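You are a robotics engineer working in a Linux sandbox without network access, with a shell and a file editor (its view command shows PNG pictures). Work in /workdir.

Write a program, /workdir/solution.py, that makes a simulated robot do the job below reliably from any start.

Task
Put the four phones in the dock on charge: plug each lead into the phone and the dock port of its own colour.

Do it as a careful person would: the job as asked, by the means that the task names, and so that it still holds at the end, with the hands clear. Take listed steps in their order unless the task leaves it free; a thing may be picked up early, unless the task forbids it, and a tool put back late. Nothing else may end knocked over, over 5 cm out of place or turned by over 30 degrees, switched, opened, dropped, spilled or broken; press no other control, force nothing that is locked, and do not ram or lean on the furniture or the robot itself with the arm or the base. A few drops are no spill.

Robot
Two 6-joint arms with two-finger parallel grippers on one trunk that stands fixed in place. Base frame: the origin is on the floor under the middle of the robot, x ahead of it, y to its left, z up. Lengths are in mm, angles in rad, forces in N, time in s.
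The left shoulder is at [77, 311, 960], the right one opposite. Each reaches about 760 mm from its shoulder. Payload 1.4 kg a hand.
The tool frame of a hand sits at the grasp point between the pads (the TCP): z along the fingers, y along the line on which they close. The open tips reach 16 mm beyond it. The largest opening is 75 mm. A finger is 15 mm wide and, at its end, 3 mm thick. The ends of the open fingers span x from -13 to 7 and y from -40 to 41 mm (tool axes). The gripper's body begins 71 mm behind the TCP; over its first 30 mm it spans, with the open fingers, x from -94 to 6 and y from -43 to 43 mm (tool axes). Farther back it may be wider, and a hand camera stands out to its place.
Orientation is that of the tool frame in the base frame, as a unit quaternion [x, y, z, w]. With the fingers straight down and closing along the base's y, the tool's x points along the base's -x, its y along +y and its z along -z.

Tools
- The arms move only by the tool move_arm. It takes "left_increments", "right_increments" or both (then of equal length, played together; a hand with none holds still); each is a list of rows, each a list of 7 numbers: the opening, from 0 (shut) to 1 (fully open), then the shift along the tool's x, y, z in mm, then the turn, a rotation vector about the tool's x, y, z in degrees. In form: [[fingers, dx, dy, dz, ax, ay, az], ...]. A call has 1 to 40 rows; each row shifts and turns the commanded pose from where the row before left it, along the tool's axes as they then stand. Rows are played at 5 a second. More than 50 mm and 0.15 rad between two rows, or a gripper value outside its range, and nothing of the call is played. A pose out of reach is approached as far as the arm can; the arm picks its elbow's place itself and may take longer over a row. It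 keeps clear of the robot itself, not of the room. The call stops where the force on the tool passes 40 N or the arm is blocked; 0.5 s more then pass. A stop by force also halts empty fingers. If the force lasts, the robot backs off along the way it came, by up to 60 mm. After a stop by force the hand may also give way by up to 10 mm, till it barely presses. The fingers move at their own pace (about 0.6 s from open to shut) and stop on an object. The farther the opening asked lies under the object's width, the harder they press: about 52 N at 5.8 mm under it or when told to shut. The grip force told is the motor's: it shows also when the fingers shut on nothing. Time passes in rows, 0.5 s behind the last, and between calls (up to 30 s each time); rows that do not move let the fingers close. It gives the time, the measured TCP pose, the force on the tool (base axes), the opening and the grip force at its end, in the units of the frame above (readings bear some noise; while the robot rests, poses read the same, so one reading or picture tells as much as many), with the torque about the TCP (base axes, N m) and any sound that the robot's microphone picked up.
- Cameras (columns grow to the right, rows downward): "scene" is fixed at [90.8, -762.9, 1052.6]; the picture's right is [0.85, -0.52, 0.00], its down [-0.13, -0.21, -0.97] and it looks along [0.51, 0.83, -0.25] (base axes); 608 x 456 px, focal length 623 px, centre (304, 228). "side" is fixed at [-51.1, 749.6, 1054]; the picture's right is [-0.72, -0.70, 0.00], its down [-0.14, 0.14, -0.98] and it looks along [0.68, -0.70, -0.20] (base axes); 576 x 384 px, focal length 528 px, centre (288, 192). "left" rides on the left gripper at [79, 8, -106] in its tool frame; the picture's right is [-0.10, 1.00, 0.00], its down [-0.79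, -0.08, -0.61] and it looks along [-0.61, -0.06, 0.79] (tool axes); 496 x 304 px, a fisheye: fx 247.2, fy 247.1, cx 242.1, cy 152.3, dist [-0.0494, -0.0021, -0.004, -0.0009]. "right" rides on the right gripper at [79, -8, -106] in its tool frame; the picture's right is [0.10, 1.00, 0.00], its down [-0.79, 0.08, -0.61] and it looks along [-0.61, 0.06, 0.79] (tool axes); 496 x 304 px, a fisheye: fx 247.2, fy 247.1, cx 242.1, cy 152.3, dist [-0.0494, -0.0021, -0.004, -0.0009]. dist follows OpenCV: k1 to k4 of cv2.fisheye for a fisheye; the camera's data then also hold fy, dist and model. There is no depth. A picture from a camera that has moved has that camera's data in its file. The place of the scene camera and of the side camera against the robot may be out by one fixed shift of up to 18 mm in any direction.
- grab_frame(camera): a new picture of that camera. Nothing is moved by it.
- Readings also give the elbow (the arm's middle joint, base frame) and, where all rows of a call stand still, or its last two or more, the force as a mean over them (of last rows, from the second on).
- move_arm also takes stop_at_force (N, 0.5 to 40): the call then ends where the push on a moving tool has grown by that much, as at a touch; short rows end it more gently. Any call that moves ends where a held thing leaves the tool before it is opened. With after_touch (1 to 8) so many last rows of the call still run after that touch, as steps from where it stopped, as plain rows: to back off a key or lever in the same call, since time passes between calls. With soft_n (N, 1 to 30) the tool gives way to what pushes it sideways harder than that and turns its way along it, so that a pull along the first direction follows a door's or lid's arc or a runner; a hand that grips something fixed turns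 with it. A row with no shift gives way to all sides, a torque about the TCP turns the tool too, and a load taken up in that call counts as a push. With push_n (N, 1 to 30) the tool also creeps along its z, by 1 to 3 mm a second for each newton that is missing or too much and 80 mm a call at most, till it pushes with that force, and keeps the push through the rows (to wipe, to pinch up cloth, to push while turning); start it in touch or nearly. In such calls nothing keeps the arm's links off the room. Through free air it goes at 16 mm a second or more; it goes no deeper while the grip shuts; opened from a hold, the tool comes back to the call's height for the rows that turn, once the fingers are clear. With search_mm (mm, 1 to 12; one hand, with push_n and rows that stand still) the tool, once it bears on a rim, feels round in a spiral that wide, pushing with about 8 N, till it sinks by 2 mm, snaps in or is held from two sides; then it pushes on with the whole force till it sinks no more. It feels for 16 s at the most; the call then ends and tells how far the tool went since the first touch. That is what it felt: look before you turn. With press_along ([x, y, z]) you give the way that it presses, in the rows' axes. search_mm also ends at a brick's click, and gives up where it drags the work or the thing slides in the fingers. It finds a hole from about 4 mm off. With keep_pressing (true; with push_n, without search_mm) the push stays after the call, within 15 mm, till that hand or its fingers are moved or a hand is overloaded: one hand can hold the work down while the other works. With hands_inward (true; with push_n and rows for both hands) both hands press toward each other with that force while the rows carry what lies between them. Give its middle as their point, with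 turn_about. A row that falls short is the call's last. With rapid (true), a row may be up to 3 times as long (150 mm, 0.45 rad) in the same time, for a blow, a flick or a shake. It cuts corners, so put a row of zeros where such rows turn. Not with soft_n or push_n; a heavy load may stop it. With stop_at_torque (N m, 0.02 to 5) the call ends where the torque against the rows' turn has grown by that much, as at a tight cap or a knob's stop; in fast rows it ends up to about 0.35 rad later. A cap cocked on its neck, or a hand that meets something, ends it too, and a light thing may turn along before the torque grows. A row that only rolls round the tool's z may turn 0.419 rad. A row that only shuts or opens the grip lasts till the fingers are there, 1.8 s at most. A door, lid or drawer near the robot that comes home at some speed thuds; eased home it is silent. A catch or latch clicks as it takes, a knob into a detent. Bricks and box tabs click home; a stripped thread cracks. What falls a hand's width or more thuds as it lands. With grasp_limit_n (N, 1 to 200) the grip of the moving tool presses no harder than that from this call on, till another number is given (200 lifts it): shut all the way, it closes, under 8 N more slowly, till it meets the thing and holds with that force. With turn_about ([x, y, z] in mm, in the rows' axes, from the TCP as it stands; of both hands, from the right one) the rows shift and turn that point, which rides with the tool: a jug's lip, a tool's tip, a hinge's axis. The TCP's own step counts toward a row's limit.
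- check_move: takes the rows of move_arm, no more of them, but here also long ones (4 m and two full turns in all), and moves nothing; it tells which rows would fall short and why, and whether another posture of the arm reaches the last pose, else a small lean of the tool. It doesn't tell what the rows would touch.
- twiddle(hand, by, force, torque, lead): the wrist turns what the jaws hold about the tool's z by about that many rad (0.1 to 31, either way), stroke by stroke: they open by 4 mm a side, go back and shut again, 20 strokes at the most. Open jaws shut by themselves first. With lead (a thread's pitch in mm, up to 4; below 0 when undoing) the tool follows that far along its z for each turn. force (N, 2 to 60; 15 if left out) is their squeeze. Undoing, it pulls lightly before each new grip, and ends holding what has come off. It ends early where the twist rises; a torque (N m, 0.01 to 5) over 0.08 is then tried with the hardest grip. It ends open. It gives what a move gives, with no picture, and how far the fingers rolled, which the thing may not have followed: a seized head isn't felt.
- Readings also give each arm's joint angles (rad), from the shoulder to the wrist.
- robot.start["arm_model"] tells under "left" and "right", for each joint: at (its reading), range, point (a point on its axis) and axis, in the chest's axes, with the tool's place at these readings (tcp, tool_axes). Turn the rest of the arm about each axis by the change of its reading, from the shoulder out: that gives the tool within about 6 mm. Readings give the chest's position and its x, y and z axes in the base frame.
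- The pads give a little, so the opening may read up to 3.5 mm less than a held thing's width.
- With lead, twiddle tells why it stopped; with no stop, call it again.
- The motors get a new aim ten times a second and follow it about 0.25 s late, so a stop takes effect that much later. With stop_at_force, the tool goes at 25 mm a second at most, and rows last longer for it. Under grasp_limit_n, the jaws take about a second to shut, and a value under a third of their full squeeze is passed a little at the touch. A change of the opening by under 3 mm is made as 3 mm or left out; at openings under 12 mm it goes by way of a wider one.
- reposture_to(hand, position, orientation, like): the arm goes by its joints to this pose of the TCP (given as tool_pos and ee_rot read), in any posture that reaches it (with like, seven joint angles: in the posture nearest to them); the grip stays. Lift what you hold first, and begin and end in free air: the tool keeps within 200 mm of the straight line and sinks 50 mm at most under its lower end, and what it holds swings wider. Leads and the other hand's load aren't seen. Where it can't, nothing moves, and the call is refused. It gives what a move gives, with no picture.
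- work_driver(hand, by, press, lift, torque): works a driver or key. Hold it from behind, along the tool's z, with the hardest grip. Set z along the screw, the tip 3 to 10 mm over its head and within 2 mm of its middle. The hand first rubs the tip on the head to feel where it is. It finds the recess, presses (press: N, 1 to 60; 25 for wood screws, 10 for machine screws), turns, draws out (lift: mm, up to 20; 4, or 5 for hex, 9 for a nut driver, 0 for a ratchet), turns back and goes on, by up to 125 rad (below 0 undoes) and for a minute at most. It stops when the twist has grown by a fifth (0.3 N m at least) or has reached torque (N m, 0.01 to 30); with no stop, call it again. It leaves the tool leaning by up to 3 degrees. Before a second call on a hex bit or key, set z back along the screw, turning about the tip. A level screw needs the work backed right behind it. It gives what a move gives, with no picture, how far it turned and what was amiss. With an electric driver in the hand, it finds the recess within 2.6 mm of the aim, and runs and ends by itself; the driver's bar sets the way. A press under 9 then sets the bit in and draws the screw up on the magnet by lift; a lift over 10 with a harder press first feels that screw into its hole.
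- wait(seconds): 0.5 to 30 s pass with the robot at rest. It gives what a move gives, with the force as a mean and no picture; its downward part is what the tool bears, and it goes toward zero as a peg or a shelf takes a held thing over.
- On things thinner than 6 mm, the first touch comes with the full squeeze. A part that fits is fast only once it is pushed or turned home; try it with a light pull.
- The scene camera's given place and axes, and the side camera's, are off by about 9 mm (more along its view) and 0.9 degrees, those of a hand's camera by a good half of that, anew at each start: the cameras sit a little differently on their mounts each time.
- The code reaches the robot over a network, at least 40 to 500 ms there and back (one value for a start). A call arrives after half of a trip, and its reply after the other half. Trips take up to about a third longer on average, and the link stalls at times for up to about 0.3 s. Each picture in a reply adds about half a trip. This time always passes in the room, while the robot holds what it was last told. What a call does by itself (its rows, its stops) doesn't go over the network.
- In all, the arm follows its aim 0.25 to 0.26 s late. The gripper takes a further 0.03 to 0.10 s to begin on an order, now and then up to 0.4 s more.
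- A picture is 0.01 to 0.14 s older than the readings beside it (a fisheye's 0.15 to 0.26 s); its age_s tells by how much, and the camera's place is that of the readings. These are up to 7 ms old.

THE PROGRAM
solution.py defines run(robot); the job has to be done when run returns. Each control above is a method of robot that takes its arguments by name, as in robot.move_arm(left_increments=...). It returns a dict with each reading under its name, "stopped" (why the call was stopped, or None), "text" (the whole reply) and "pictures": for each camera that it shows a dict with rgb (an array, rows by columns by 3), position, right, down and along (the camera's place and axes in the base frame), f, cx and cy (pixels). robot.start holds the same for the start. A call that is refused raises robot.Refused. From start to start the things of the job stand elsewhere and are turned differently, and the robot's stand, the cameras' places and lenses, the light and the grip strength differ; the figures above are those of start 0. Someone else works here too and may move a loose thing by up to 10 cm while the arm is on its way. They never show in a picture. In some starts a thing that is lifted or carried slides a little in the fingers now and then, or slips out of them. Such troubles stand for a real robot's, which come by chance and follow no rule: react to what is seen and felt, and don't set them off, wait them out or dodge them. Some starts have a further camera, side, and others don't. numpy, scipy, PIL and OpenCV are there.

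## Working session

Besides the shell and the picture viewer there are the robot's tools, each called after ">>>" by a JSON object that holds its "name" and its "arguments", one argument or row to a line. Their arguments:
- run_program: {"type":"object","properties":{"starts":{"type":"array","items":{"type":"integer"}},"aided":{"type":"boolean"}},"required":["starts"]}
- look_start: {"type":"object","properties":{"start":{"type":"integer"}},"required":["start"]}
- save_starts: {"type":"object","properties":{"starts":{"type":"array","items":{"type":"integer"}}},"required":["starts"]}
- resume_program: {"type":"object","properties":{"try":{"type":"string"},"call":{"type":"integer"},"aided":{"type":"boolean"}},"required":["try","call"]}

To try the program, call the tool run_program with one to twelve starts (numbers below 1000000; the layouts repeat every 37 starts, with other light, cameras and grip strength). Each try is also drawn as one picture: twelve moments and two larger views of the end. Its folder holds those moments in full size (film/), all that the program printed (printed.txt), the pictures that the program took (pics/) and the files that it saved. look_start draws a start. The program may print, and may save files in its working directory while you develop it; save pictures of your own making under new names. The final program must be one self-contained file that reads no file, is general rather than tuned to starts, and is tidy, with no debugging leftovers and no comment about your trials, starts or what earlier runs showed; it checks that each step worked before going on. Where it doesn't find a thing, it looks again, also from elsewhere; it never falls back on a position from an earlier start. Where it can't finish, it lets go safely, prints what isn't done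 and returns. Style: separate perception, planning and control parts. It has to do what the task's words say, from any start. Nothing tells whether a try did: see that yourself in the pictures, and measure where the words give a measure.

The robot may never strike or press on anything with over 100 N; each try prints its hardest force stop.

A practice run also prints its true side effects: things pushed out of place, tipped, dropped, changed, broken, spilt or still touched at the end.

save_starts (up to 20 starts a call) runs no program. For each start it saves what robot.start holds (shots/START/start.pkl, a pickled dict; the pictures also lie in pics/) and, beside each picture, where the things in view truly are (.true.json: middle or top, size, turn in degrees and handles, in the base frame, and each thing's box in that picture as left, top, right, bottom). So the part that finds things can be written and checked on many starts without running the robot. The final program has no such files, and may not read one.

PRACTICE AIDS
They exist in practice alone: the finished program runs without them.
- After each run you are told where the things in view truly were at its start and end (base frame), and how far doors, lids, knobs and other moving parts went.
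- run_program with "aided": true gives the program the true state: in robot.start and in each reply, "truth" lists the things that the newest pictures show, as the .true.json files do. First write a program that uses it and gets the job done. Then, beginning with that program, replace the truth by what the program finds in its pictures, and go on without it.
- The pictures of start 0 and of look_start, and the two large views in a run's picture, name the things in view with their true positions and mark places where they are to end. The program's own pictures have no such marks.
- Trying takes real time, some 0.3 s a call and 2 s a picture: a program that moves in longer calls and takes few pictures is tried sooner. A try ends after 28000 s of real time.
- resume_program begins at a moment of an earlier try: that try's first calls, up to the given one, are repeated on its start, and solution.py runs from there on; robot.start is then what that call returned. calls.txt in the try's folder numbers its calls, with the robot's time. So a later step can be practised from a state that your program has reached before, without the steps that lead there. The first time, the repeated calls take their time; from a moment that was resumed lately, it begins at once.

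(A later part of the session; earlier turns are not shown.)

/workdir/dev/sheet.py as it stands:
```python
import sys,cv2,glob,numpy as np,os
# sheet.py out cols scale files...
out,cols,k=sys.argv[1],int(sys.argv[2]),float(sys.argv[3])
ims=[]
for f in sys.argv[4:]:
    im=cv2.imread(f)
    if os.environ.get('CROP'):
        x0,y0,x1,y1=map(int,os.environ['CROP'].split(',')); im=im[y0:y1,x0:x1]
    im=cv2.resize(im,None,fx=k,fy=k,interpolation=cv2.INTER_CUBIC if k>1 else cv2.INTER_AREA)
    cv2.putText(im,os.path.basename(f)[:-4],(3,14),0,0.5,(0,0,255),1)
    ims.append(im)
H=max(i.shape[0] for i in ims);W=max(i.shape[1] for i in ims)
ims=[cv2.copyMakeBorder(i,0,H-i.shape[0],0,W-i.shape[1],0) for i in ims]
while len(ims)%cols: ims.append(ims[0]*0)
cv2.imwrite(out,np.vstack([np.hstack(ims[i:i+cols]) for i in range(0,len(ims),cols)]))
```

View /workdir/v/a.png

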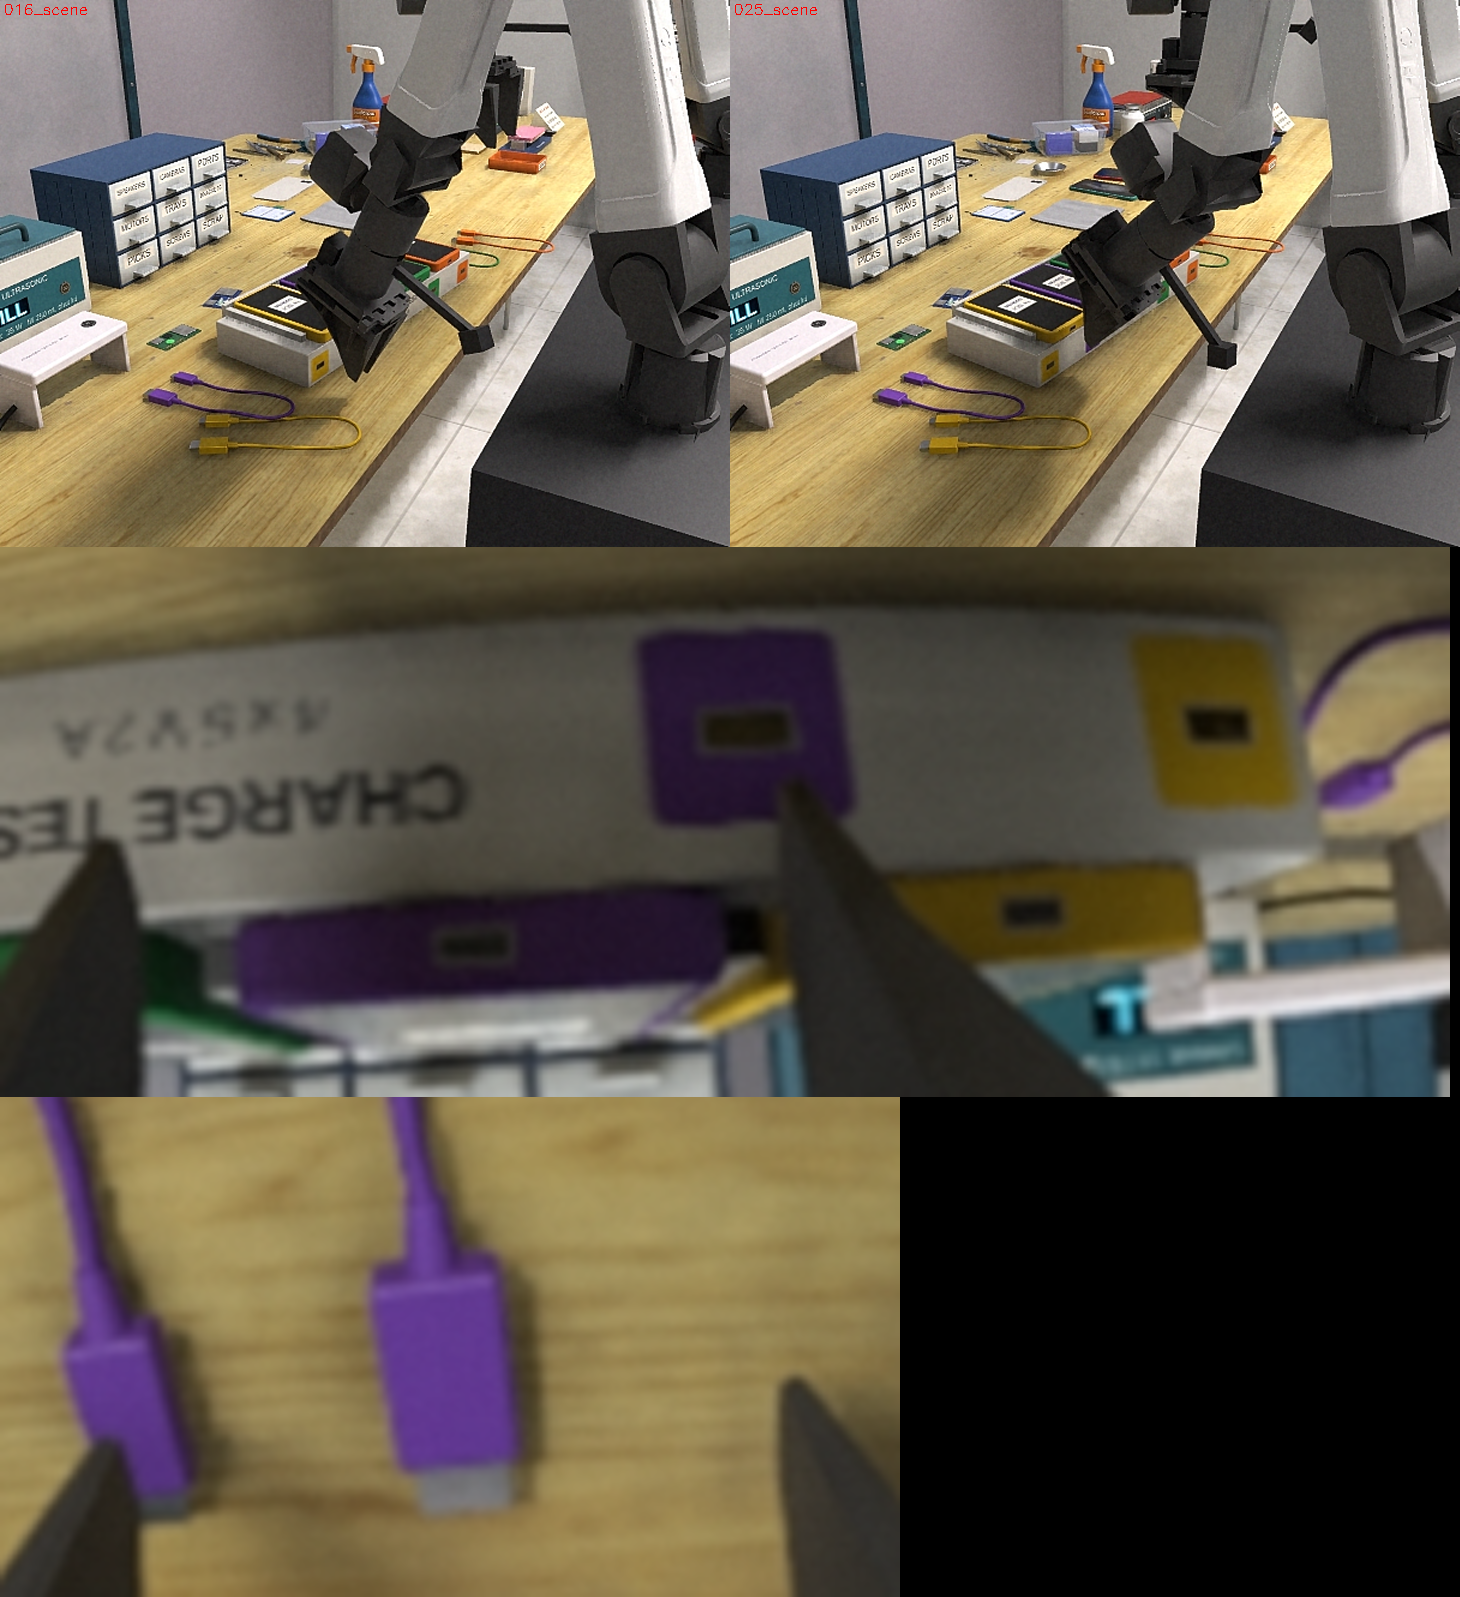

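```bash
cd /workdir; cat > dev/vis.py <<'E'
import numpy as np, cv2, pickle
from scipy.spatial.transform import Rotation as Rot
from scipy.ndimage import map_coordinates, gaussian_filter
from scipy.optimize import least_squares
def T_(R,p):
    T=np.eye(4);T[:3,:3]=R;T[:3,3]=p;return T
def inv(T): return T_(T[:3,:3].T,-T[:3,:3].T@T[:3,3])
def ap(T,P): return np.asarray(P)@T[:3,:3].T+T[:3,3]
def ex(v): return T_(Rot.from_rotvec(v[3:]).as_matrix(),v[:3])
def lg(T): return np.r_[T[:3,3],Rot.from_matrix(T[:3,:3]).as_rotvec()]
def lgd(T): return np.r_[T[:3,3],Rot.from_matrix(T[:3,:3]).as_rotvec(degrees=True)]
def camT(p):
    R=np.array([p['right'],p['down'],p['along']],float).T
    u,s,v=np.linalg.svd(R); return T_(u@v,p['position'])
def proj(p,P):
    P=np.asarray(P,float)
    if 'dist' not in p: return np.stack([p['f']*P[...,0]/P[...,2]+p['cx'],p['f']*P[...,1]/P[...,2]+p['cy']],-1)
    r=np.hypot(P[...,0],P[...,1])+1e-9; th=np.arctan2(r,P[...,2]); k=p['dist']; t2=th*th
    d=th*(1+t2*(k[0]+t2*(k[1]+t2*(k[2]+t2*k[3]))))/r
    return np.stack([p['f']*d*P[...,0]+p['cx'],p['fy']*d*P[...,1]+p['cy']],-1)
def rays(p,uv):
    uv=np.asarray(uv,float)
    x=(uv[...,0]-p['cx'])/p['f']; y=(uv[...,1]-p['cy'])/p.get('fy',p['f'])
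    if 'dist' not in p:
        v=np.stack([x,y,np.ones_like(x)],-1); return v/np.linalg.norm(v,axis=-1,keepdims=True)
    d=np.hypot(x,y)+1e-9; th=d.copy(); k=p['dist']
    for i in range(12):
        t2=th*th; th=d/(1+t2*(k[0]+t2*(k[1]+t2*(k[2]+t2*k[3]))))
        th=np.minimum(th,1.5)
    s=np.sin(th)/d
    return np.stack([x*s,y*s,np.cos(th)],-1)
def toolT(r,h): return T_(Rot.from_quat(r[h+'_ee_rot']).as_matrix(),r[h+'_tool_pos'])
def dockT(t):
    R=Rot.from_euler('z',t['yaw']+90,degrees=True).as_matrix()
    return T_(R,np.array([*t['centre'][:2],720.])-R[:,0]*72)
def rectify(p,T,ys,zs,x=0):
    Y,Z=np.meshgrid(ys,zs); P=np.stack([np.full_like(Y,x),Y,Z],-1)
    uv=proj(p,ap(T,P)).astype(np.float32)
    return cv2.remap(p['rgb'],uv[...,0],uv[...,1],cv2.INTER_CUBIC)
E
cat > dev/t1.py <<'E'
import sys; sys.path.insert(0,'dev')
from vis import *
L=pickle.load(open('runs/003_start4/log.pkl','rb'))
D=dockT({'centre':[459,17],'yaw':-99})
ims=[]
for r in L:
    if 'left_tool_pos' in r: last=r
    for c,p in r['pictures'].items():
        if c=='left':
            print(np.round(lgd(inv(toolT(last,'left'))@camT(p)),2),p['age_s'],p['f'],p['cx'],p['cy'])
        im=rectify(p,inv(camT(p))@D,np.arange(200,-200,-.33),np.arange(70,-15,-.33))
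        for y in (165,83,-83,-165): cv2.drawMarker(im,(int((200-y)/.33),int((70-22)/.33)),(255,0,0),0,10)
        for y in (123,41,-41,-123): cv2.drawMarker(im,(int((200-y)/.33),int((70-51)/.33)),(255,0,0),0,10)
        ims.append(im)
cv2.imwrite('v/a.png',np.vstack([ims[i] for i in (0,4,6,9,10,13,14)])[...,::-1][::1])
E
python3 dev/t1.py
```

```text
[  80.1     8.07 -107.23  -28.33  -31.46   91.8 ] 0.23 247.2 242.1 152.3
[  79.8     7.79 -106.9   -28.54  -31.42   91.77] 0.262 247.2 242.1 152.3
[  79.61    8.19 -106.4   -28.43  -31.3    91.76] 0.259 247.2 242.1 152.3
[  79.5     7.57 -107.24  -28.47  -31.24   91.81] 0.23 247.2 242.1 152.3
[  79.92    7.74 -106.96  -28.42  -31.3    91.76] 0.236 247.2 242.1 152.3
[  79.4     7.86 -106.72  -28.5   -31.42   91.86] 0.256 247.2 242.1 152.3
[  79.48    7.97 -107.31  -28.39  -31.33   91.79] 0.252 247.2 242.1 152.3
[  80.02    7.7  -106.81  -28.33  -31.31   91.9 ] 0.23 247.2 242.1 152.3
[  79.41    7.75 -107.09  -28.4   -31.24   91.76] 0.234 247.2 242.1 152.3
[  79.6     7.83 -106.83  -28.47  -31.42   91.83] 0.253 247.2 242.1 152.3
[  79.61    7.59 -107.06  -28.45  -31.3    91.89] 0.259 247.2 242.1 152.3
```

View /workdir/v/a.png

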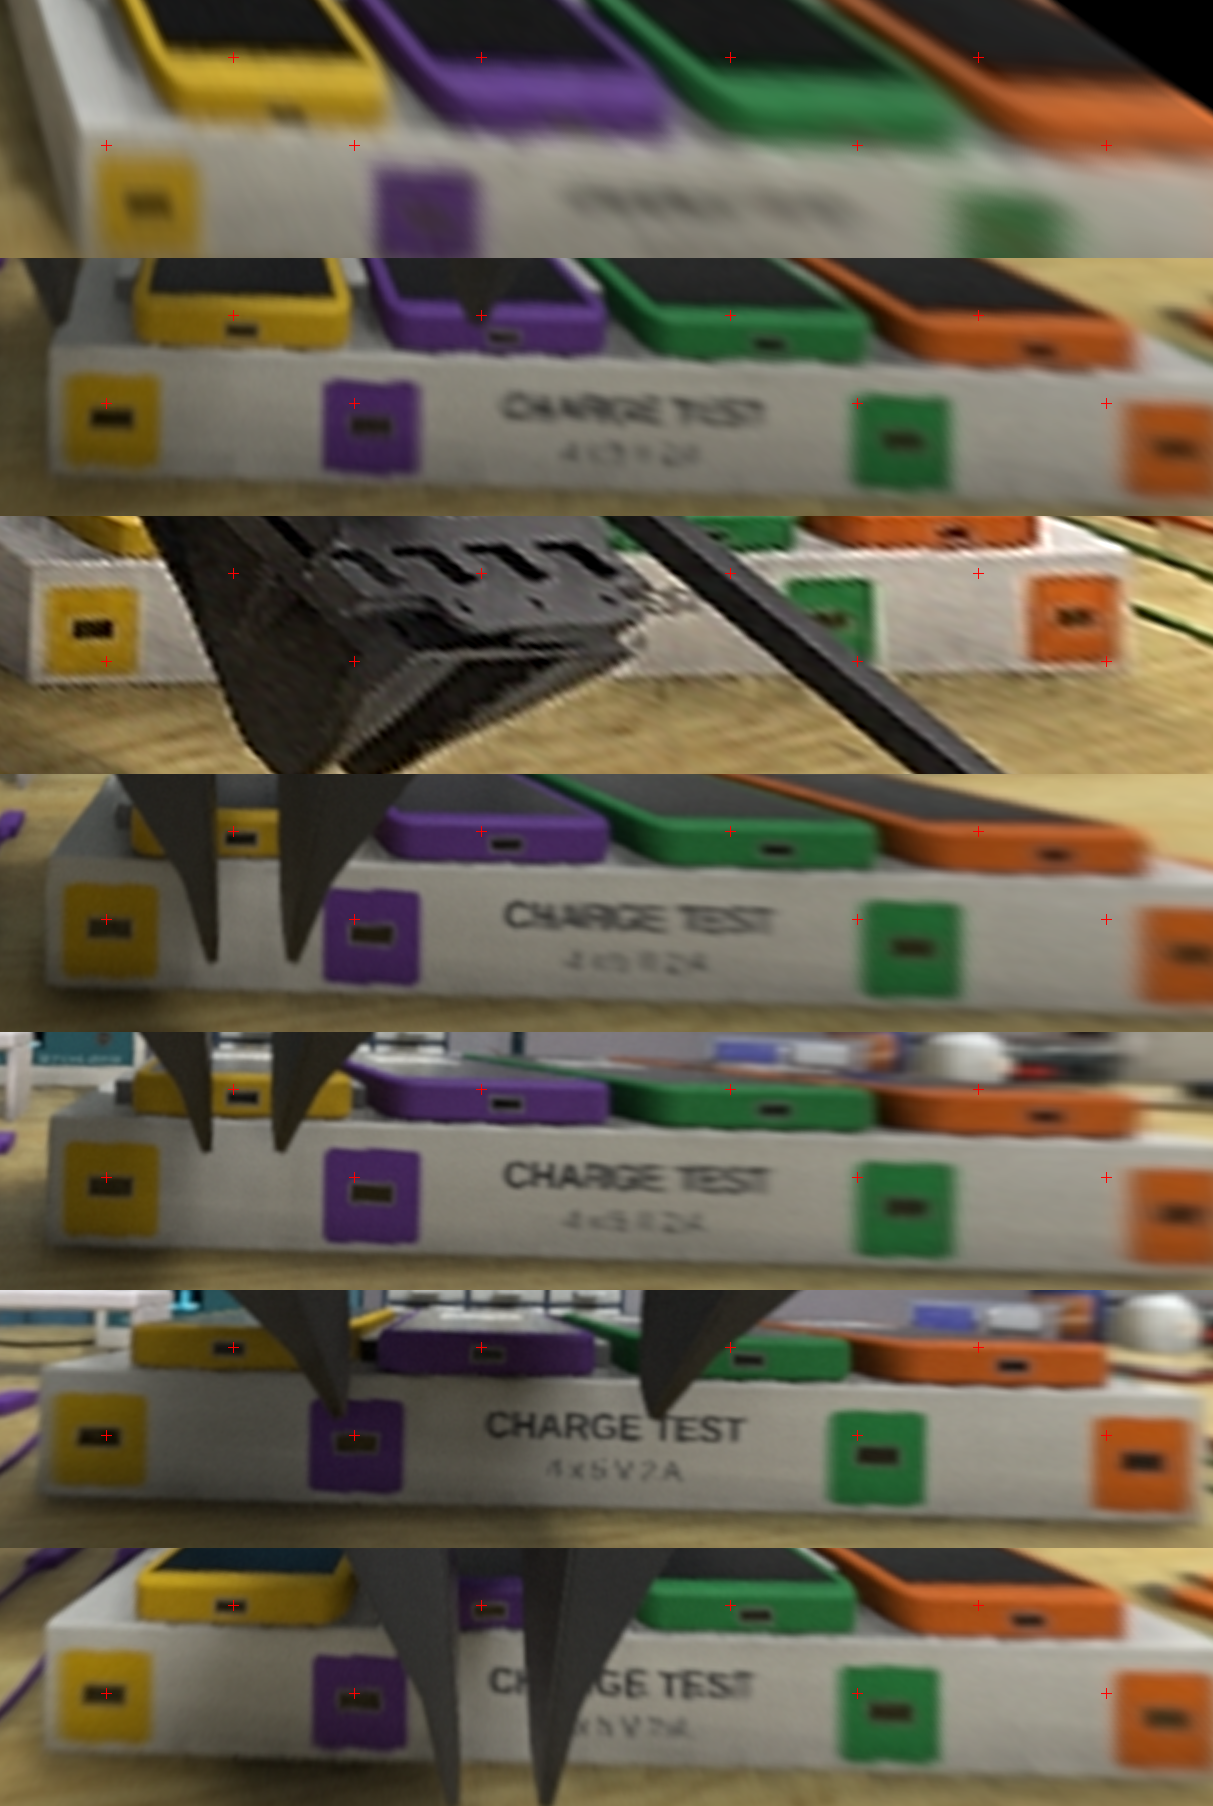

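```bash
cd /workdir; cat > dev/t2.py <<'E'
import sys; sys.path.insert(0,'dev')
from vis import *
ims=[]
for s,h,c,y in ((6,'right','scene',-38),(13,'right','scene',-38),(4,'left','scene',38)):
    st=pickle.load(open(f'shots/{s}/start.pkl','rb')); p=st['pictures'][c]
    T=inv(camT(p))@toolT(st,h)
    xs=np.arange(110,-110,-.4); zs=np.arange(-150,40,.4)
    X,Z=np.meshgrid(xs,zs); uv=proj(p,ap(T,np.stack([X,X*0+y,Z],-1))).astype(np.float32)
    im=cv2.remap(p['rgb'],uv[...,0],uv[...,1],cv2.INTER_CUBIC)
    im=(255*(im/255.)**.6).astype(np.uint8)
    for x in range(-100,101,20):
        for z in range(-140,40,20): cv2.circle(im,(int((110-x)/.4),int((z+150)/.4)),3 if x==0 and z==0 else 1,(255,0,0),-1)
    ims.append(im)
cv2.imwrite('v/a.png',np.hstack(ims)[...,::-1])
E
python3 dev/t2.py
```

```text
(no output)
```

View /workdir/v/a.png

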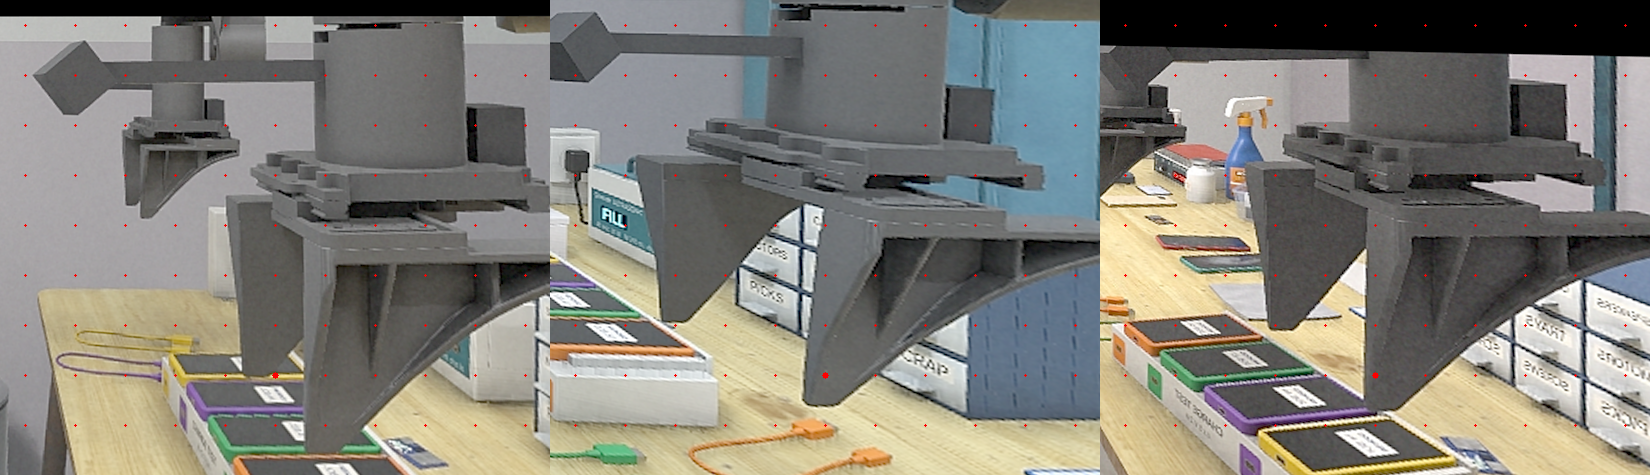

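```bash
cd /workdir; cat > dev/xlib.py <<'E'
import sys,time,pickle
from vis import *
np.set_printoptions(precision=2,suppress=True,linewidth=200)
def ori(yaw,tilt,roll=0):
    return Rot.from_euler('ZXY',[yaw,roll,-tilt],degrees=True).as_matrix()@np.diag([-1.,1,-1])
def rows(T0,T1,g,step=30,astep=0.12):
    rv=Rot.from_matrix(T0[:3,:3].T@T1[:3,:3]).as_rotvec(); d=T1[:3,3]-T0[:3,3]
    n=int(max(1,np.ceil(np.linalg.norm(d)/step),np.ceil(np.linalg.norm(rv)/astep)))
    out=[];R=T0[:3,:3]
    for i in range(n):
        out.append([g,*(R.T@d/n),*np.degrees(rv/n)])
        R=R@Rot.from_rotvec(rv/n).as_matrix()
    return [[float(x) for x in r] for r in out]
class X:
    def __init__(s,robot):
        s.robot=robot; s.r=robot.start; s.log=[('start',robot.start)]; s.T={}; s.upd(s.r)
        s.cmd={h:toolT(s.r,h) for h in ('left','right')}; s.g={'left':1.,'right':1.}; s.n=0
    def upd(s,r):
        for t in r.get('truth',[]): s.T[t['name']]=t
    def go(s,h,T,g=None,extra=0,step=30,quiet=False,**k):
        if g is not None: s.g[h]=g
        g=s.g[h]
        rr=rows(s.cmd[h],T,g,step)+[[g,0,0,0,0,0,0]]*extra
        r=s.robot.move_arm(**{h+'_increments':rr},**k); s.n+=1
        s.cmd[h]=T.copy(); s.r=r; s.upd(r)
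        M=toolT(r,h)
        if not quiet: print(s.n,h[0],'t',r['clock'],'p',M[:3,3],'err',M[:3,3]-T[:3,3],Rot.from_matrix(M[:3,:3]@T[:3,:3].T).as_rotvec(degrees=True),'F',r[h+'_force'],'w',r[h+'_gripper_width'],r['stopped'] or '')
        ex_=[l for l in r['text'].split('\n') if not l.startswith(('left_','right_','chest','clock','left joints allow','right joints allow'))]
        if ex_: print('    ',ex_)
        r['cmd']={k:v.copy() for k,v in s.cmd.items()}; s.log.append(('move',r)); return r
    def by(s,h,d,**k):
        T=s.cmd[h].copy(); T[:3,3]+=d; return s.go(h,T,**k)
    def pic(s,c):
        r=s.robot.grab_frame(camera=c); s.n+=1; s.upd(r); s.log.append(('pic',r)); return r['pictures'][c]
    def show(s,*names):
        for n in names:
            t=s.T[n]; print('      ',n,t['centre'],t.get('yaw'),t.get('tilt'),t.get('foot_top_z'))
    def save(s): pickle.dump(s.log,open('log.pkl','wb'))
E
cat > solution.py <<'E'
import sys; sys.path.insert(0,'/workdir/dev')
from xlib import *
def run(robot):
    x=X(robot); h='left'
    D=dockT(x.T['charging dock']); dy=x.T['charging dock']['yaw']+90
    W,S='wide purple plug','slim purple plug'
    t=x.T[W]; yaw=t['yaw']+90; R=ori(yaw,30); a=Rot.from_euler('z',yaw,degrees=True).as_matrix()[:,0]
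    A=np.array([7,0,16.])
    p=np.array(t['centre'])-a*11; p[2]=720
    x.go(h,T_(R,p-R@A+[0,0,60]),g=0.45); x.pic(h)
    x.by(h,[0,0,-45]); x.pic(h)
    for i in range(12):
        x.by(h,[0,0,-2])
        if toolT(x.r,h)[2,3]-x.cmd[h][2,3]>5: break
    x.pic(h); x.pic('scene'); x.pic('side')
    x.by(h,[0,0,5])
    x.by(h,[0,0,0],g=0,extra=3); x.pic(h); x.show(W,S)
    x.by(h,[0,0,30]); x.pic(h); x.show(W,S)
    x.by(h,[0,0,50]); x.pic(h); x.pic('scene'); x.pic('side'); x.show(W,S)
    x.by(h,[0,0,-50])
    R=ori(dy,30)
    q=ap(D,[-75,200,45]); x.go(h,T_(R,q-R@A)); x.pic(h); x.show(W,S)
    q=ap(D,[-55,82,19]); x.go(h,T_(R,q-R@A)); x.pic(h); x.pic('scene'); x.pic('side');x.show(W,S)
    for i in range(3):
        e=ap(D,[-22.5-4,82,22])-x.T[W]['centre']; print('e',e)
        T=x.cmd[h].copy(); T[:3,3]+=e; T[:3,:3]=Rot.from_euler('z',dy-90-x.T[W]['yaw'],degrees=True).as_matrix()@T[:3,:3]
        x.go(h,T); x.pic(h); x.show(W,S)
    ax=x.cmd[h][:3,:3].T@D[:3,0]
    x.by(h,[0,0,0],extra=3,push_n=15,search_mm=4,press_along=[float(v) for v in ax]); x.pic(h); x.pic('scene'); x.pic('side'); x.show(W,S,'charging dock')
    x.by(h,[0,0,0],g=0.4,extra=3); x.pic(h); x.show(W,S)
    x.by(h,[-10,0,60]); x.pic(h); x.pic('scene'); x.pic('side'); x.show(W,S,'charging dock')
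    x.save()
E
```

```text
(no output)
```

>>> {"name": "run_program", "arguments": {
  "starts": [10],
  "aided": true
}}

```text
start 10: the program ran to its end; ended at 35 s after 49 calls; force stops 0; side effects: none; picture: runs/004_start10/film.png
truly, at the start (base frame, mm): yellow lead middle [439.0, 392.0, 722.0]; wide yellow plug middle [527.0, 392.0, 724.0], turned -104.0 degrees; slim yellow plug middle [517.0, 351.0, 724.0], turned -104.0 degrees; purple lead middle [445.0, 279.0, 722.0]; wide purple plug middle [531.0, 293.0, 724.0], turned -94.0 degrees; slim purple plug middle [529.0, 251.0, 724.0], turned -94.0 degrees; green lead middle [424.0, -238.0, 722.0]; wide green plug middle [509.0, -215.0, 724.0], turned -88.0 degrees; slim green plug middle [511.0, -257.0, 724.0], turned -88.0 degrees; orange lead middle [457.0, -323.0, 722.0]; wide orange plug middle [542.0, -300.0, 724.0], turned -89.0 degrees; slim orange plug middle [543.0, -342.0, 724.0], turned -89.0 degrees; orange phone middle [501.0, -126.0, 771.0], turned -88.0 degrees; green phone middle [498.0, -44.0, 771.0], turned -88.0 degrees; purple phone middle [496.0, 38.0, 771.0], turned -88.0 degrees; charging dock middle [500.0, -3.0, 748.0], turned -88.0 degrees
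truly, at the end (base frame, mm): yellow lead middle [439.0, 392.0, 722.0]; wide yellow plug middle [527.0, 392.0, 724.0], turned -104.0 degrees; slim yellow plug middle [517.0, 351.0, 724.0], turned -104.0 degrees; purple lead middle [328.0, 58.0, 723.0]; wide purple plug middle [401.0, 78.0, 725.0], turned -94.0 degrees; slim purple plug middle [371.0, 130.0, 724.0], turned -22.0 degrees; green lead middle [424.0, -238.0, 722.0]; wide green plug middle [509.0, -215.0, 724.0], turned -88.0 degrees; slim green plug middle [511.0, -257.0, 724.0], turned -88.0 degrees; orange lead middle [457.0, -323.0, 722.0]; wide orange plug middle [542.0, -300.0, 724.0], turned -89.0 degrees; slim orange plug middle [543.0, -342.0, 724.0], turned -89.0 degrees; yellow phone middle [493.0, 120.0, 771.0], turned -88.0 degrees; purple phone middle [496.0, 38.0, 771.0], turned -88.0 degrees; charging dock middle [500.0, -3.0, 748.0], turned -88.0 degrees; green phone middle [498.0, -44.0, 771.0], turned -88.0 degrees
truly, parts that move: curing lamp key slides from 0 (shut) to 2 (open) mm: -0 at the start, -0 to -0 on the way, -0 at the end
 -0.37] F [-0.6, -0.6, 2.0] w 14.8 
28 l t 19.4 p [342.4 194.7 783.4] err [-1.77  3.02  1.04] [ 0.03 -0.02 -0.33] F [1.9, 0.1, -2.1] w 14.8 
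       wide purple plug [355.0, 198.0, 768.0] -90.0 90 [763.0, 773.0]
       slim purple plug [453.0, 218.0, 724.0] -55.0 90 [720.0, 728.0]
30 l t 21.1 p [369.   75.1 759.2] err [0.72 0.65 2.84] [-0.08 -0.02 -0.36] F [-3.0, 2.4, 1.5] w 14.8 
       wide purple plug [383.0, 80.0, 744.0] -91.0 90 [739.0, 749.0]
       slim purple plug [370.0, 131.0, 724.0] -29.0 90 [720.0, 728.0]
e [15.7  -4.49 -2.  ]
34 l t 22.0 p [383.3  70.5 757.3] err [-0.68  0.54  2.94] [-0.33  0.05 -0.22] F [-1.7, 2.3, 0.6] w 14.8 
       wide purple plug [397.0, 76.0, 742.0] -88.0 90 [737.0, 747.0]
       slim purple plug [370.0, 131.0, 724.0] -30.0 90 [720.0, 728.0]
e [ 1.7  -0.49  0.  ]
36 l t 22.9 p [385.4  69.2 756.8] err [-0.28 -0.28  2.44] [-0.33  0.05 -0.22] F [-2.2, 1.1, 1.1] w 14.8 
       wide purple plug [399.0, 75.0, 741.0] -88.0 90 [736.0, 746.0]
       slim purple plug [370.0, 131.0, 724.0] -30.0 90 [720.0, 728.0]
e [-0.3   0.51  1.  ]
38 l t 23.7 p [385.   70.  756.8] err [-0.37  0.01  1.44] [-0.23  0.19 -0.2 ] F [1.3, -1.8, -1.5] w 14.8 
       wide purple plug [398.0, 75.0, 741.0] -88.0 90 [736.0, 746.0]
       slim purple plug [370.0, 131.0, 724.0] -29.0 90 [720.0, 728.0]
40 l t 31.3 p [393.4  73.5 762. ] err [8.03 3.51 6.64] [-0.73 11.2  -2.31] F [0.0, -1.1, 4.3] w 14.8 stopped in row 4 (left hand): it sank and bears again, or is held from two sides; the commanded pose is now the measured one
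     ['the left tool went since the first touch: [2.4, 2.2, 4.6]', 'stopped in row 4 (left hand): it sank and bears again, or is held from two sides; the commanded pose is now the measured one']
       wide purple plug [403.0, 78.0, 745.0] -90.0 80 [737.0, 754.0]
       slim purple plug [371.0, 130.0, 724.0] -23.0 90 [720.0, 728.0]
       charging dock [500.0, -3.0, 748.0] -88.0 0 [720.0, 777.0]
44 l t 33.1 p [397.2  73.5 762.3] err [11.83  3.51  6.94] [-0.72 10.28 -2.21] F [1.6, -2.1, 0.4] w 29.8 
       wide purple plug [401.0, 78.0, 725.0] -94.0 87 [720.0, 731.0]
       slim purple plug [371.0, 130.0, 724.0] -22.0 90 [720.0, 728.0]
46 l t 34.3 p [397.8  74.4 821.2] err [22.43  4.41  5.84] [-0.73  9.92 -2.1 ] F [0.6, -0.8, -1.3] w 29.8 
       wide purple plug [401.0, 78.0, 725.0] -94.0 87 [720.0, 731.0]
       slim purple plug [371.0, 130.0, 724.0] -22.0 90 [720.0, 728.0]
       charging dock [500.0, -3.0, 748.0] -88.0 0 [720.0, 777.0]
```

```bash
cd /workdir; R=runs/004_start10; head -36 $R/printed.txt | cut -c1-200; P=$R/pics; python3 dev/sheet.py v/a.png 3 1.1 $(ls $P/*left.png | sed -n '3p;4p;5p;6p;8p;9p;12p;13p;15p'); CROP=150,100,608,400 python3 dev/sheet.py v/b.png 3 1.19 $(ls $P/*side.png | sed -n '3p;5p;6p'); python3 -c "
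import cv2,numpy as np
a=cv2.imread('v/a.png');b=cv2.imread('v/b.png');W=max(a.shape[1],b.shape[1])
cv2.imwrite('v/a.png',np.vstack([cv2.copyMakeBorder(x,0,0,0,W-x.shape[1],0) for x in (a,b)]))"
```

```text
1 l t 3.3 p [517.8 294.  798.7] err [-0.29  0.1   1.34] [-0.1  -0.15 -0.06] F [-5.5, 0.0, 2.1] w 33.5 
3 l t 4.3 p [518.4 295.3 755. ] err [0.31 1.4  2.64] [ 0.   -0.27 -0.03] F [-0.8, -0.2, 1.7] w 33.5 
5 l t 5.1 p [517.7 295.2 752.7] err [-0.39  1.3   2.34] [ 0.01 -0.16 -0.03] F [-2.4, 0.7, 1.6] w 33.5 
6 l t 5.9 p [518.3 295.  750.5] err [0.21 1.1  2.14] [-0.1  -0.15 -0.06] F [-3.2, -0.3, 1.0] w 33.5 
7 l t 6.6 p [518.4 294.9 748.4] err [0.31 1.   2.04] [ 0.01 -0.16 -0.03] F [-1.0, -0.1, 1.6] w 33.5 
8 l t 7.4 p [518.4 294.2 745.5] err [0.31 0.3  1.14] [ 0.04 -0.05 -0.14] F [-2.8, -0.1, 1.4] w 33.5 
9 l t 8.1 p [518.1 293.7 743.8] err [ 0.01 -0.2   1.44] [ 0.04 -0.16 -0.14] F [-0.3, 0.5, 2.1] w 33.5 
10 l t 8.9 p [518.3 293.2 742.3] err [ 0.21 -0.7   1.94] [ 0.04 -0.16 -0.14] F [-2.3, 0.4, 2.2] w 33.5 
11 l t 9.6 p [518.2 294.1 740.2] err [0.11 0.2  1.84] [ 0.04 -0.05 -0.14] F [-4.3, -1.0, 2.0] w 33.5 
12 l t 10.4 p [518.  293.9 739.7] err [-0.09 -0.    3.34] [ 0.04 -0.16 -0.14] F [-3.0, 0.4, 7.1] w 33.5 
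13 l t 11.2 p [517.7 293.6 739.3] err [-0.39 -0.3   4.94] [ 0.04 -0.16 -0.14] F [-3.6, 0.3, 10.6] w 33.5 
14 l t 11.9 p [517.6 293.8 738. ] err [-0.49 -0.1   5.64] [-0.18 -0.04 -0.2 ] F [-10.4, 0.0, 17.7] w 33.4 
18 l t 12.9 p [517.8 293.4 739.1] err [-0.29 -0.5   1.74] [-0.15 -0.04 -0.31] F [0.2, 0.1, 9.4] w 33.5 
19 l t 14.4 p [518.5 290.6 739.4] err [ 0.41 -3.3   2.04] [-1.02 -0.26 -0.66] F [-2.0, 0.0, 5.4] w 14.8 
       wide purple plug [531.0, 288.0, 725.0] -97.0 90 [720.0, 729.0]
       slim purple plug [529.0, 251.0, 724.0] -94.0 90 [720.0, 728.0]
21 l t 15.3 p [516.6 291.4 766.2] err [-1.49 -2.5  -1.16] [-0.7   0.09 -0.46] F [3.9, -0.2, -3.2] w 14.8 
       wide purple plug [528.0, 290.0, 750.0] -96.0 89 [745.0, 755.0]
       slim purple plug [529.0, 251.0, 724.0] -94.0 90 [720.0, 728.0]
23 l t 16.3 p [516.6 294.2 817.5] err [-1.49  0.3   0.14] [-0.37  0.08 -0.37] F [5.1, 0.2, -2.9] w 14.8 
       wide purple plug [528.0, 292.0, 802.0] -96.0 89 [797.0, 807.0]
       slim purple plug [529.0, 250.0, 726.0] -95.0 89 [720.0, 731.0]
27 l t 17.5 p [517.4 294.4 767.9] err [-0.69  0.5   0.54] [-0.37 -0.03 -0.37] F [-0.6, -0.6, 2.0] w 14.8 
28 l t 19.4 p [342.4 194.7 783.4] err [-1.77  3.02  1.04] [ 0.03 -0.02 -0.33] F [1.9, 0.1, -2.1] w 14.8 
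       wide purple plug [355.0, 198.0, 768.0] -90.0 90 [763.0, 773.0]
       slim purple plug [453.0, 218.0, 724.0] -55.0 90 [720.0, 728.0]
30 l t 21.1 p [369.   75.1 759.2] err [0.72 0.65 2.84] [-0.08 -0.02 -0.36] F [-3.0, 2.4, 1.5] w 14.8 
       wide purple plug [383.0, 80.0, 744.0] -91.0 90 [739.0, 749.0]
       slim purple plug [370.0, 131.0, 724.0] -29.0 90 [720.0, 728.0]
e [15.7  -4.49 -2.  ]
34 l t 22.0 p [383.3  70.5 757.3] err [-0.68  0.54  2.94] [-0.33  0.05 -0.22] F [-1.7, 2.3, 0.6] w 14.8 
       wide purple plug [397.0, 76.0, 742.0] -88.0 90 [737.0, 747.0]
       slim purple plug [370.0, 131.0, 724.0] -30.0 90 [720.0, 728.0]
e [ 1.7  -0.49  0.  ]
36 l t 22.9 p [385.4  69.2 756.8] err [-0.28 -0.28  2.44] [-0.33  0.05 -0.22] F [-2.2, 1.1, 1.1] w 14.8 
       wide purple plug [399.0, 75.0, 741.0] -88.0 90 [736.0, 746.0]
```

View /workdir/v/a.png

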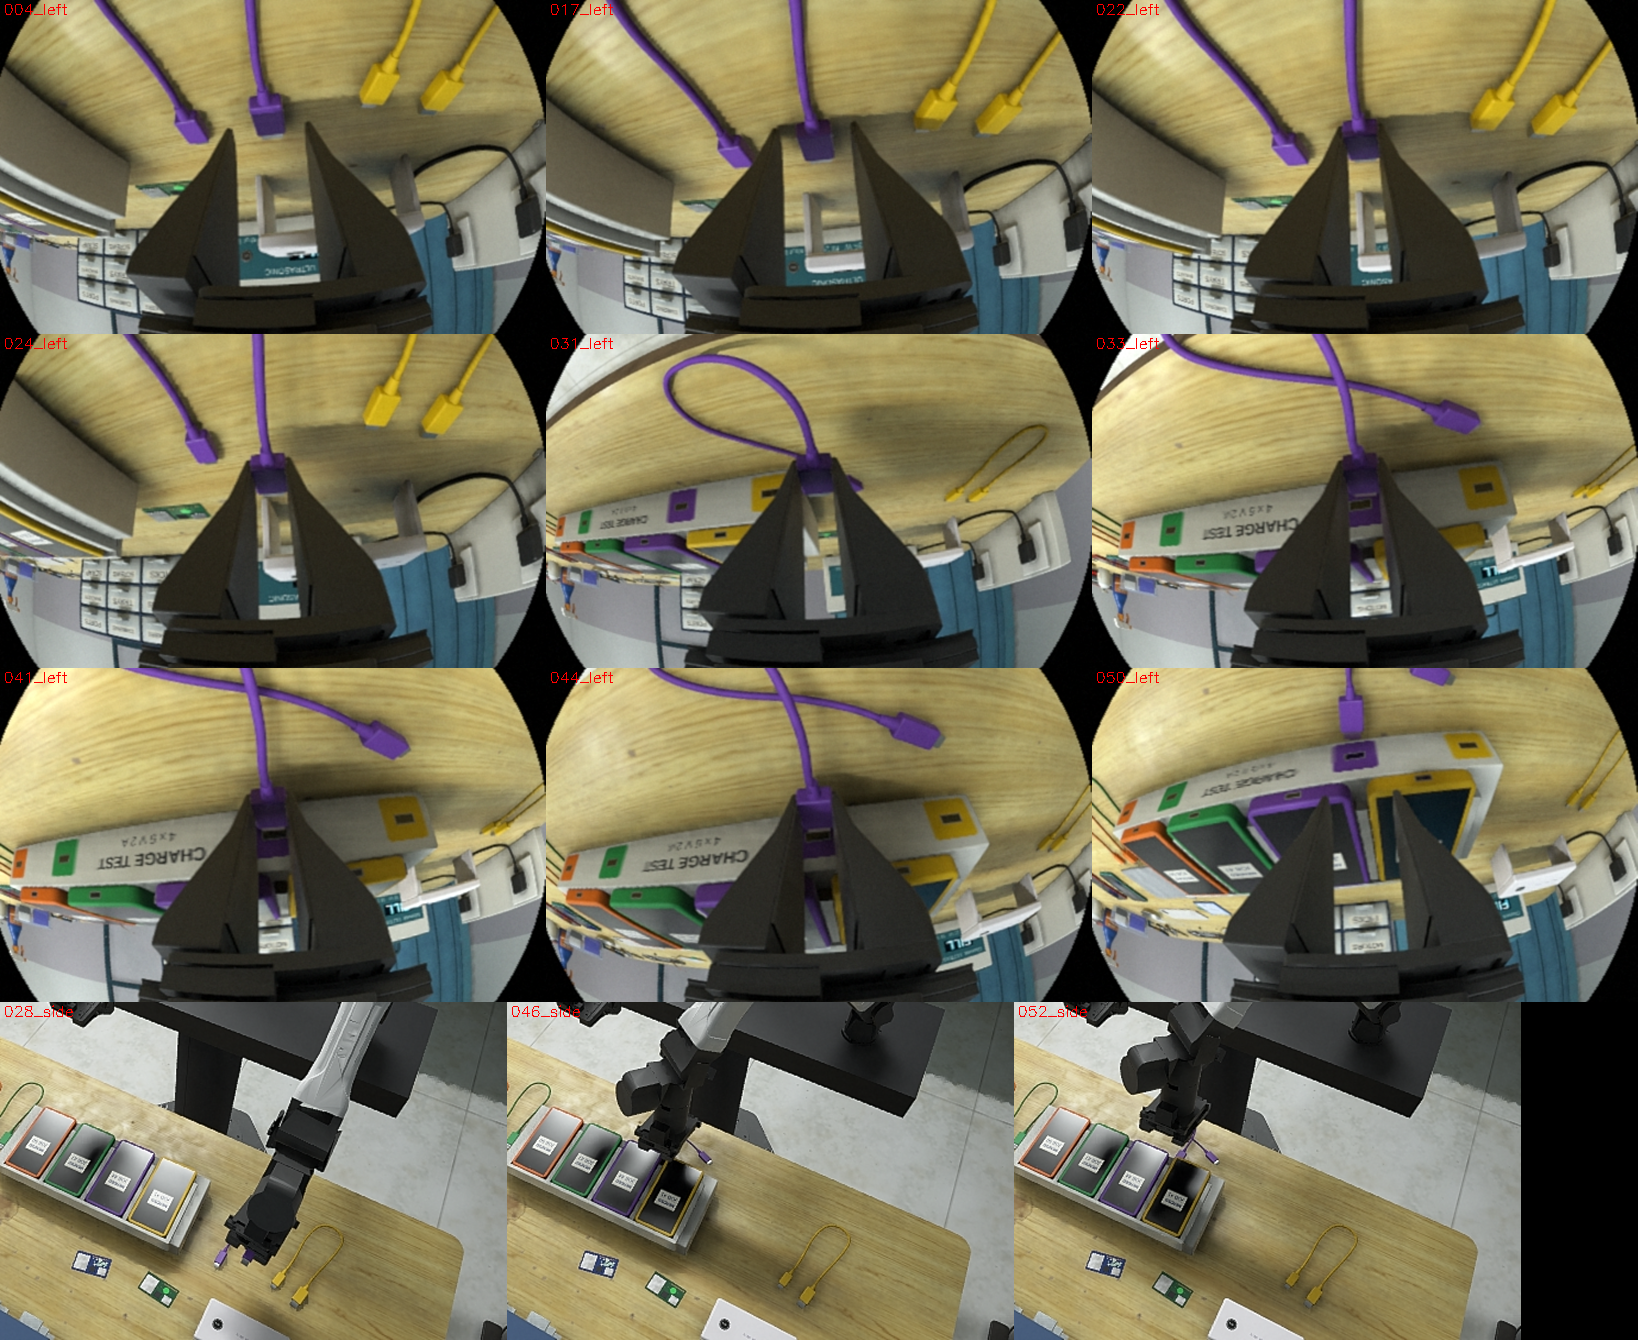

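```bash
cd /workdir; cat > dev/kin.py <<'E'
from vis import *
J6=[0,1,3,4,5,6]
class Kin:
    def __init__(s,st,h):
        m=st['arm_model'][h]; o=np.array([0,0,960.])
        s.q0=np.array(m['at'])[J6]; s.pt=np.array(m['point'])[J6]+o; a=np.array(m['axis'])[J6]; s.ax=a/np.linalg.norm(a,axis=1,keepdims=True)
        u,_,v=np.linalg.svd(np.array(m['tool_axes']).T); s.T0=T_(u@v,np.array(m['tcp'])+o); s.rng=np.array(m['range'])[J6]
    def fk(s,q,jac=False):
        T=np.eye(4); P=[];A=[]
        for i in range(6):
            P.append(ap(T,s.pt[i]));A.append(T[:3,:3]@s.ax[i])
            R=Rot.from_rotvec(s.ax[i]*(q[i]-s.q0[i])).as_matrix(); T=T@T_(R,s.pt[i]-R@s.pt[i])
        T=T@s.T0
        if not jac: return T
        A=np.array(A);P=np.array(P)
        return T,np.vstack([np.cross(A,T[:3,3]-P).T,A.T])
    def ik(s,T,q):
        q=np.array(q,float)
        for i in range(40):
            M,J=s.fk(q,True); e=np.r_[T[:3,3]-M[:3,3],200*Rot.from_matrix(T[:3,:3]@M[:3,:3].T).as_rotvec()]
            if np.linalg.norm(e)<1e-3: break
            J[3:]*=200; dq=np.linalg.solve(J.T@J+4*np.eye(6),J.T@e); q=np.clip(q+dq*min(1,.4/np.abs(dq).max()),*s.rng.T)
        return q,np.linalg.norm(e)
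def Q(r,h): return np.array(r[h+'_joint angles'])[J6]
E
cat > dev/t3.py <<'E'
import sys; sys.path.insert(0,'dev')
from kin import *
np.set_printoptions(precision=2,suppress=True,linewidth=220)
L=pickle.load(open('runs/004_start10/log.pkl','rb')); K=Kin(L[0][1],'left')
for k,r in L:
    if k!='move': continue
    q=Q(r,'left'); T,J=K.fk(q,True); M=toolT(r,'left')
    qc,e=K.ik(r['cmd']['left'],q); qm,e=K.ik(M,q)
    tau=-(J[:3].T@r['left_force']/1000+J[3:].T@r['left_ft_torque'])
    print(r['clock'],'fkerr',T[:3,3]-M[:3,3],'dq mrad',np.round((qc-q)*1000,0),'tau',tau)
E
python3 dev/t3.py
```

```text
3.3 fkerr [-0.25 -0.21 -0.58] dq mrad [ 0.  5. -6.  4.  1.  2.] tau [-0.03  0.05 -1.46 -1.07  0.04 -0.03]
4.3 fkerr [0.64 0.07 0.26] dq mrad [ 4.  8. -2. -0.  3.  4.] tau [-0.09  0.53  0.08 -0.09  0.03 -0.02]
5.1 fkerr [0.65 0.17 0.25] dq mrad [ 4.  8. -3. -1.  3.  4.] tau [ 0.34  0.17 -0.58 -0.45 -0.12 -0.  ]
5.9 fkerr [-0.26  0.37 -0.2 ] dq mrad [ 4.  6. -2. -2.  3.  4.] tau [-0.14 -0.3  -1.11 -0.72  0.05 -0.03]
6.6 fkerr [-0.16  0.47 -0.08] dq mrad [ 4.  6. -4.  1.  3.  4.] tau [-0.05  0.46 -0.02 -0.13  0.04 -0.02]
7.4 fkerr [0.47 0.59 0.25] dq mrad [ 2.  3.  1. -1.  1.  4.] tau [-0.11 -0.02 -0.81 -0.56  0.03  0.04]
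8.1 fkerr [0.32 0.17 0.25] dq mrad [ 0.  5. -3.  2.  1.  4.] tau [ 0.17  0.81  0.37  0.05 -0.05  0.07]
8.9 fkerr [0.41 0.67 0.05] dq mrad [ 0.  6. -3.  2.  1.  4.] tau [ 0.13  0.39 -0.45 -0.42 -0.03  0.04]
9.6 fkerr [-0.12 -0.56 -0.22] dq mrad [ 0.  5. -2. -1.  3.  4.] tau [-0.49 -0.01 -1.19 -0.76  0.22 -0.08]
10.4 fkerr [ 0.33 -0.03 -0.  ] dq mrad [ 0. 10. -2. -5.  1.  4.] tau [ 0.13  2.41  0.55 -0.14  0.01  0.01]
11.2 fkerr [0.22 0.28 0.14] dq mrad [  0.  15.  -3. -10.   1.   4.] tau [ 0.06  3.75  1.14 -0.06  0.12 -0.01]
11.9 fkerr [0.08 0.33 0.04] dq mrad [  2.  17.  -2. -15.   5.   4.] tau [-0.12  5.35  0.14 -1.03  0.3  -0.1 ]
12.9 fkerr [ 0.11 -0.19  0.35] dq mrad [ 0.  7. -3. -2.  5.  4.] tau [-0.04  3.97  2.31  0.63  0.16  0.01]
14.4 fkerr [ 0.01  0.19 -0.26] dq mrad [ 0.  5. -2.  1. 19.  2.] tau [-0.06  1.91  0.54 -0.03  0.14 -0.03]
15.3 fkerr [-0.22  0.24 -0.1 ] dq mrad [ 0.  1. -8.  6. 14.  2.] tau [-0.11 -0.6   0.73  0.68  0.06  0.03]
16.3 fkerr [0.26 0.39 0.11] dq mrad [ 4.  4. -6.  2.  8.  5.] tau [ 0.12 -0.49  1.06  0.99 -0.06  0.03]
17.5 fkerr [-0.08 -0.14 -0.38] dq mrad [ 4.  3. -5.  3. 10.  5.] tau [-0.28  0.68  0.22 -0.05  0.14 -0.05]
19.4 fkerr [-0.24  0.27 -0.35] dq mrad [  9.  12. -12.   1.   6.  14.] tau [ 0.14 -0.27  0.29  0.26 -0.05  0.07]
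21.1 fkerr [-0.25 -0.2  -0.18] dq mrad [ 3.  9. -1. -4.  4.  9.] tau [ 0.04 -0.2  -1.27 -0.77 -0.01  0.11]
22.0 fkerr [ 0.25 -0.14 -0.08] dq mrad [ 3. 12. -5. -3.  7.  4.] tau [ 0.29 -0.29 -0.98 -0.56 -0.1   0.12]
22.9 fkerr [-0.06 -0.34 -0.04] dq mrad [ 1.  9. -3. -2.  6.  2.] tau [-0.19 -0.08 -0.77 -0.5   0.07  0.09]
23.7 fkerr [-0.23  0.45 -0.1 ] dq mrad [ 2.  7. -4. -2.  6.  4.] tau [-0.31 -0.1   0.59  0.44  0.18 -0.08]
31.3 fkerr [ 0.12  0.36 -0.24] dq mrad [  81.  -61.  197. -262.  161.   76.] tau [-0.36  1.5   0.94  0.01  0.25 -0.04]
33.1 fkerr [-0.02 -0.16  0.12] dq mrad [  81.  -61.  198. -250.  151.   76.] tau [-0.41  0.6   1.06  0.57  0.21 -0.04]
34.3 fkerr [-0.04 -0.44 -0.08] dq mrad [ 100. -110.  237. -229.  156.   96.] tau [-0.15 -0.34  0.05  0.22  0.12 -0.04]
```

```bash
cd /workdir; cat > solution.py <<'E'
import sys; sys.path.insert(0,'/workdir/dev')
from xlib import *
from kin import *
def run(robot):
    x=X(robot)
    x.go('left',T_(ori(0,15),[330,250,930]),quiet=True); x.go('right',T_(ori(0,15),[330,-250,930]),quiet=True)
    x.pic('left'); x.pic('right')
    D=dockT(x.T['charging dock']); dy=x.T['charging dock']['yaw']+90
    A=np.array([7,0,16.])
    for h,sg in (('left',1),('right',-1)):
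        def at(p,yaw,tilt,roll=0,**k):
            R=ori(dy+yaw*sg,tilt,roll); return x.go(h,T_(R,ap(D,[p[0],p[1]*sg,p[2]])-R@A),quiet=True,extra=2,**k)
        for p,yaw,tilt,g in (([-20,130,200],0,15,1),([0,280,120],0,20,1),([80,300,90],-30,30,1),([150,280,90],-50,40,1),([0,330,60],-30,30,.5),([-40,250,40],-20,30,.5),([-70,164,70],0,30,1),([-50,164,25],0,30,.2),([-45,123,50],0,30,.15),([-50,82,25],0,30,.2),([-45,41,50],0,30,.15),([-60,82,30],30,30,.5),([-60,82,30],-30,30,.5),([-60,0,100],0,20,0)):
            at(p,yaw,tilt,g=g); x.pic(h)
        at([-25,20,20],0,30,g=0); x.pic(h)
        for i in range(30):
            r=x.by(h,D[:3,0]*(2 if i<12 else 3),extra=2)
            if np.linalg.norm(r[h+'_force'])>22: break
        x.pic(h); x.show('charging dock')
        for j in range(i//2+1): x.by(h,-D[:3,0]*5,extra=2)
        at([-60,20,40],0,30); at([-20,300,200],0,15,g=1)
    x.save()
E
```

```text
(no output)
```

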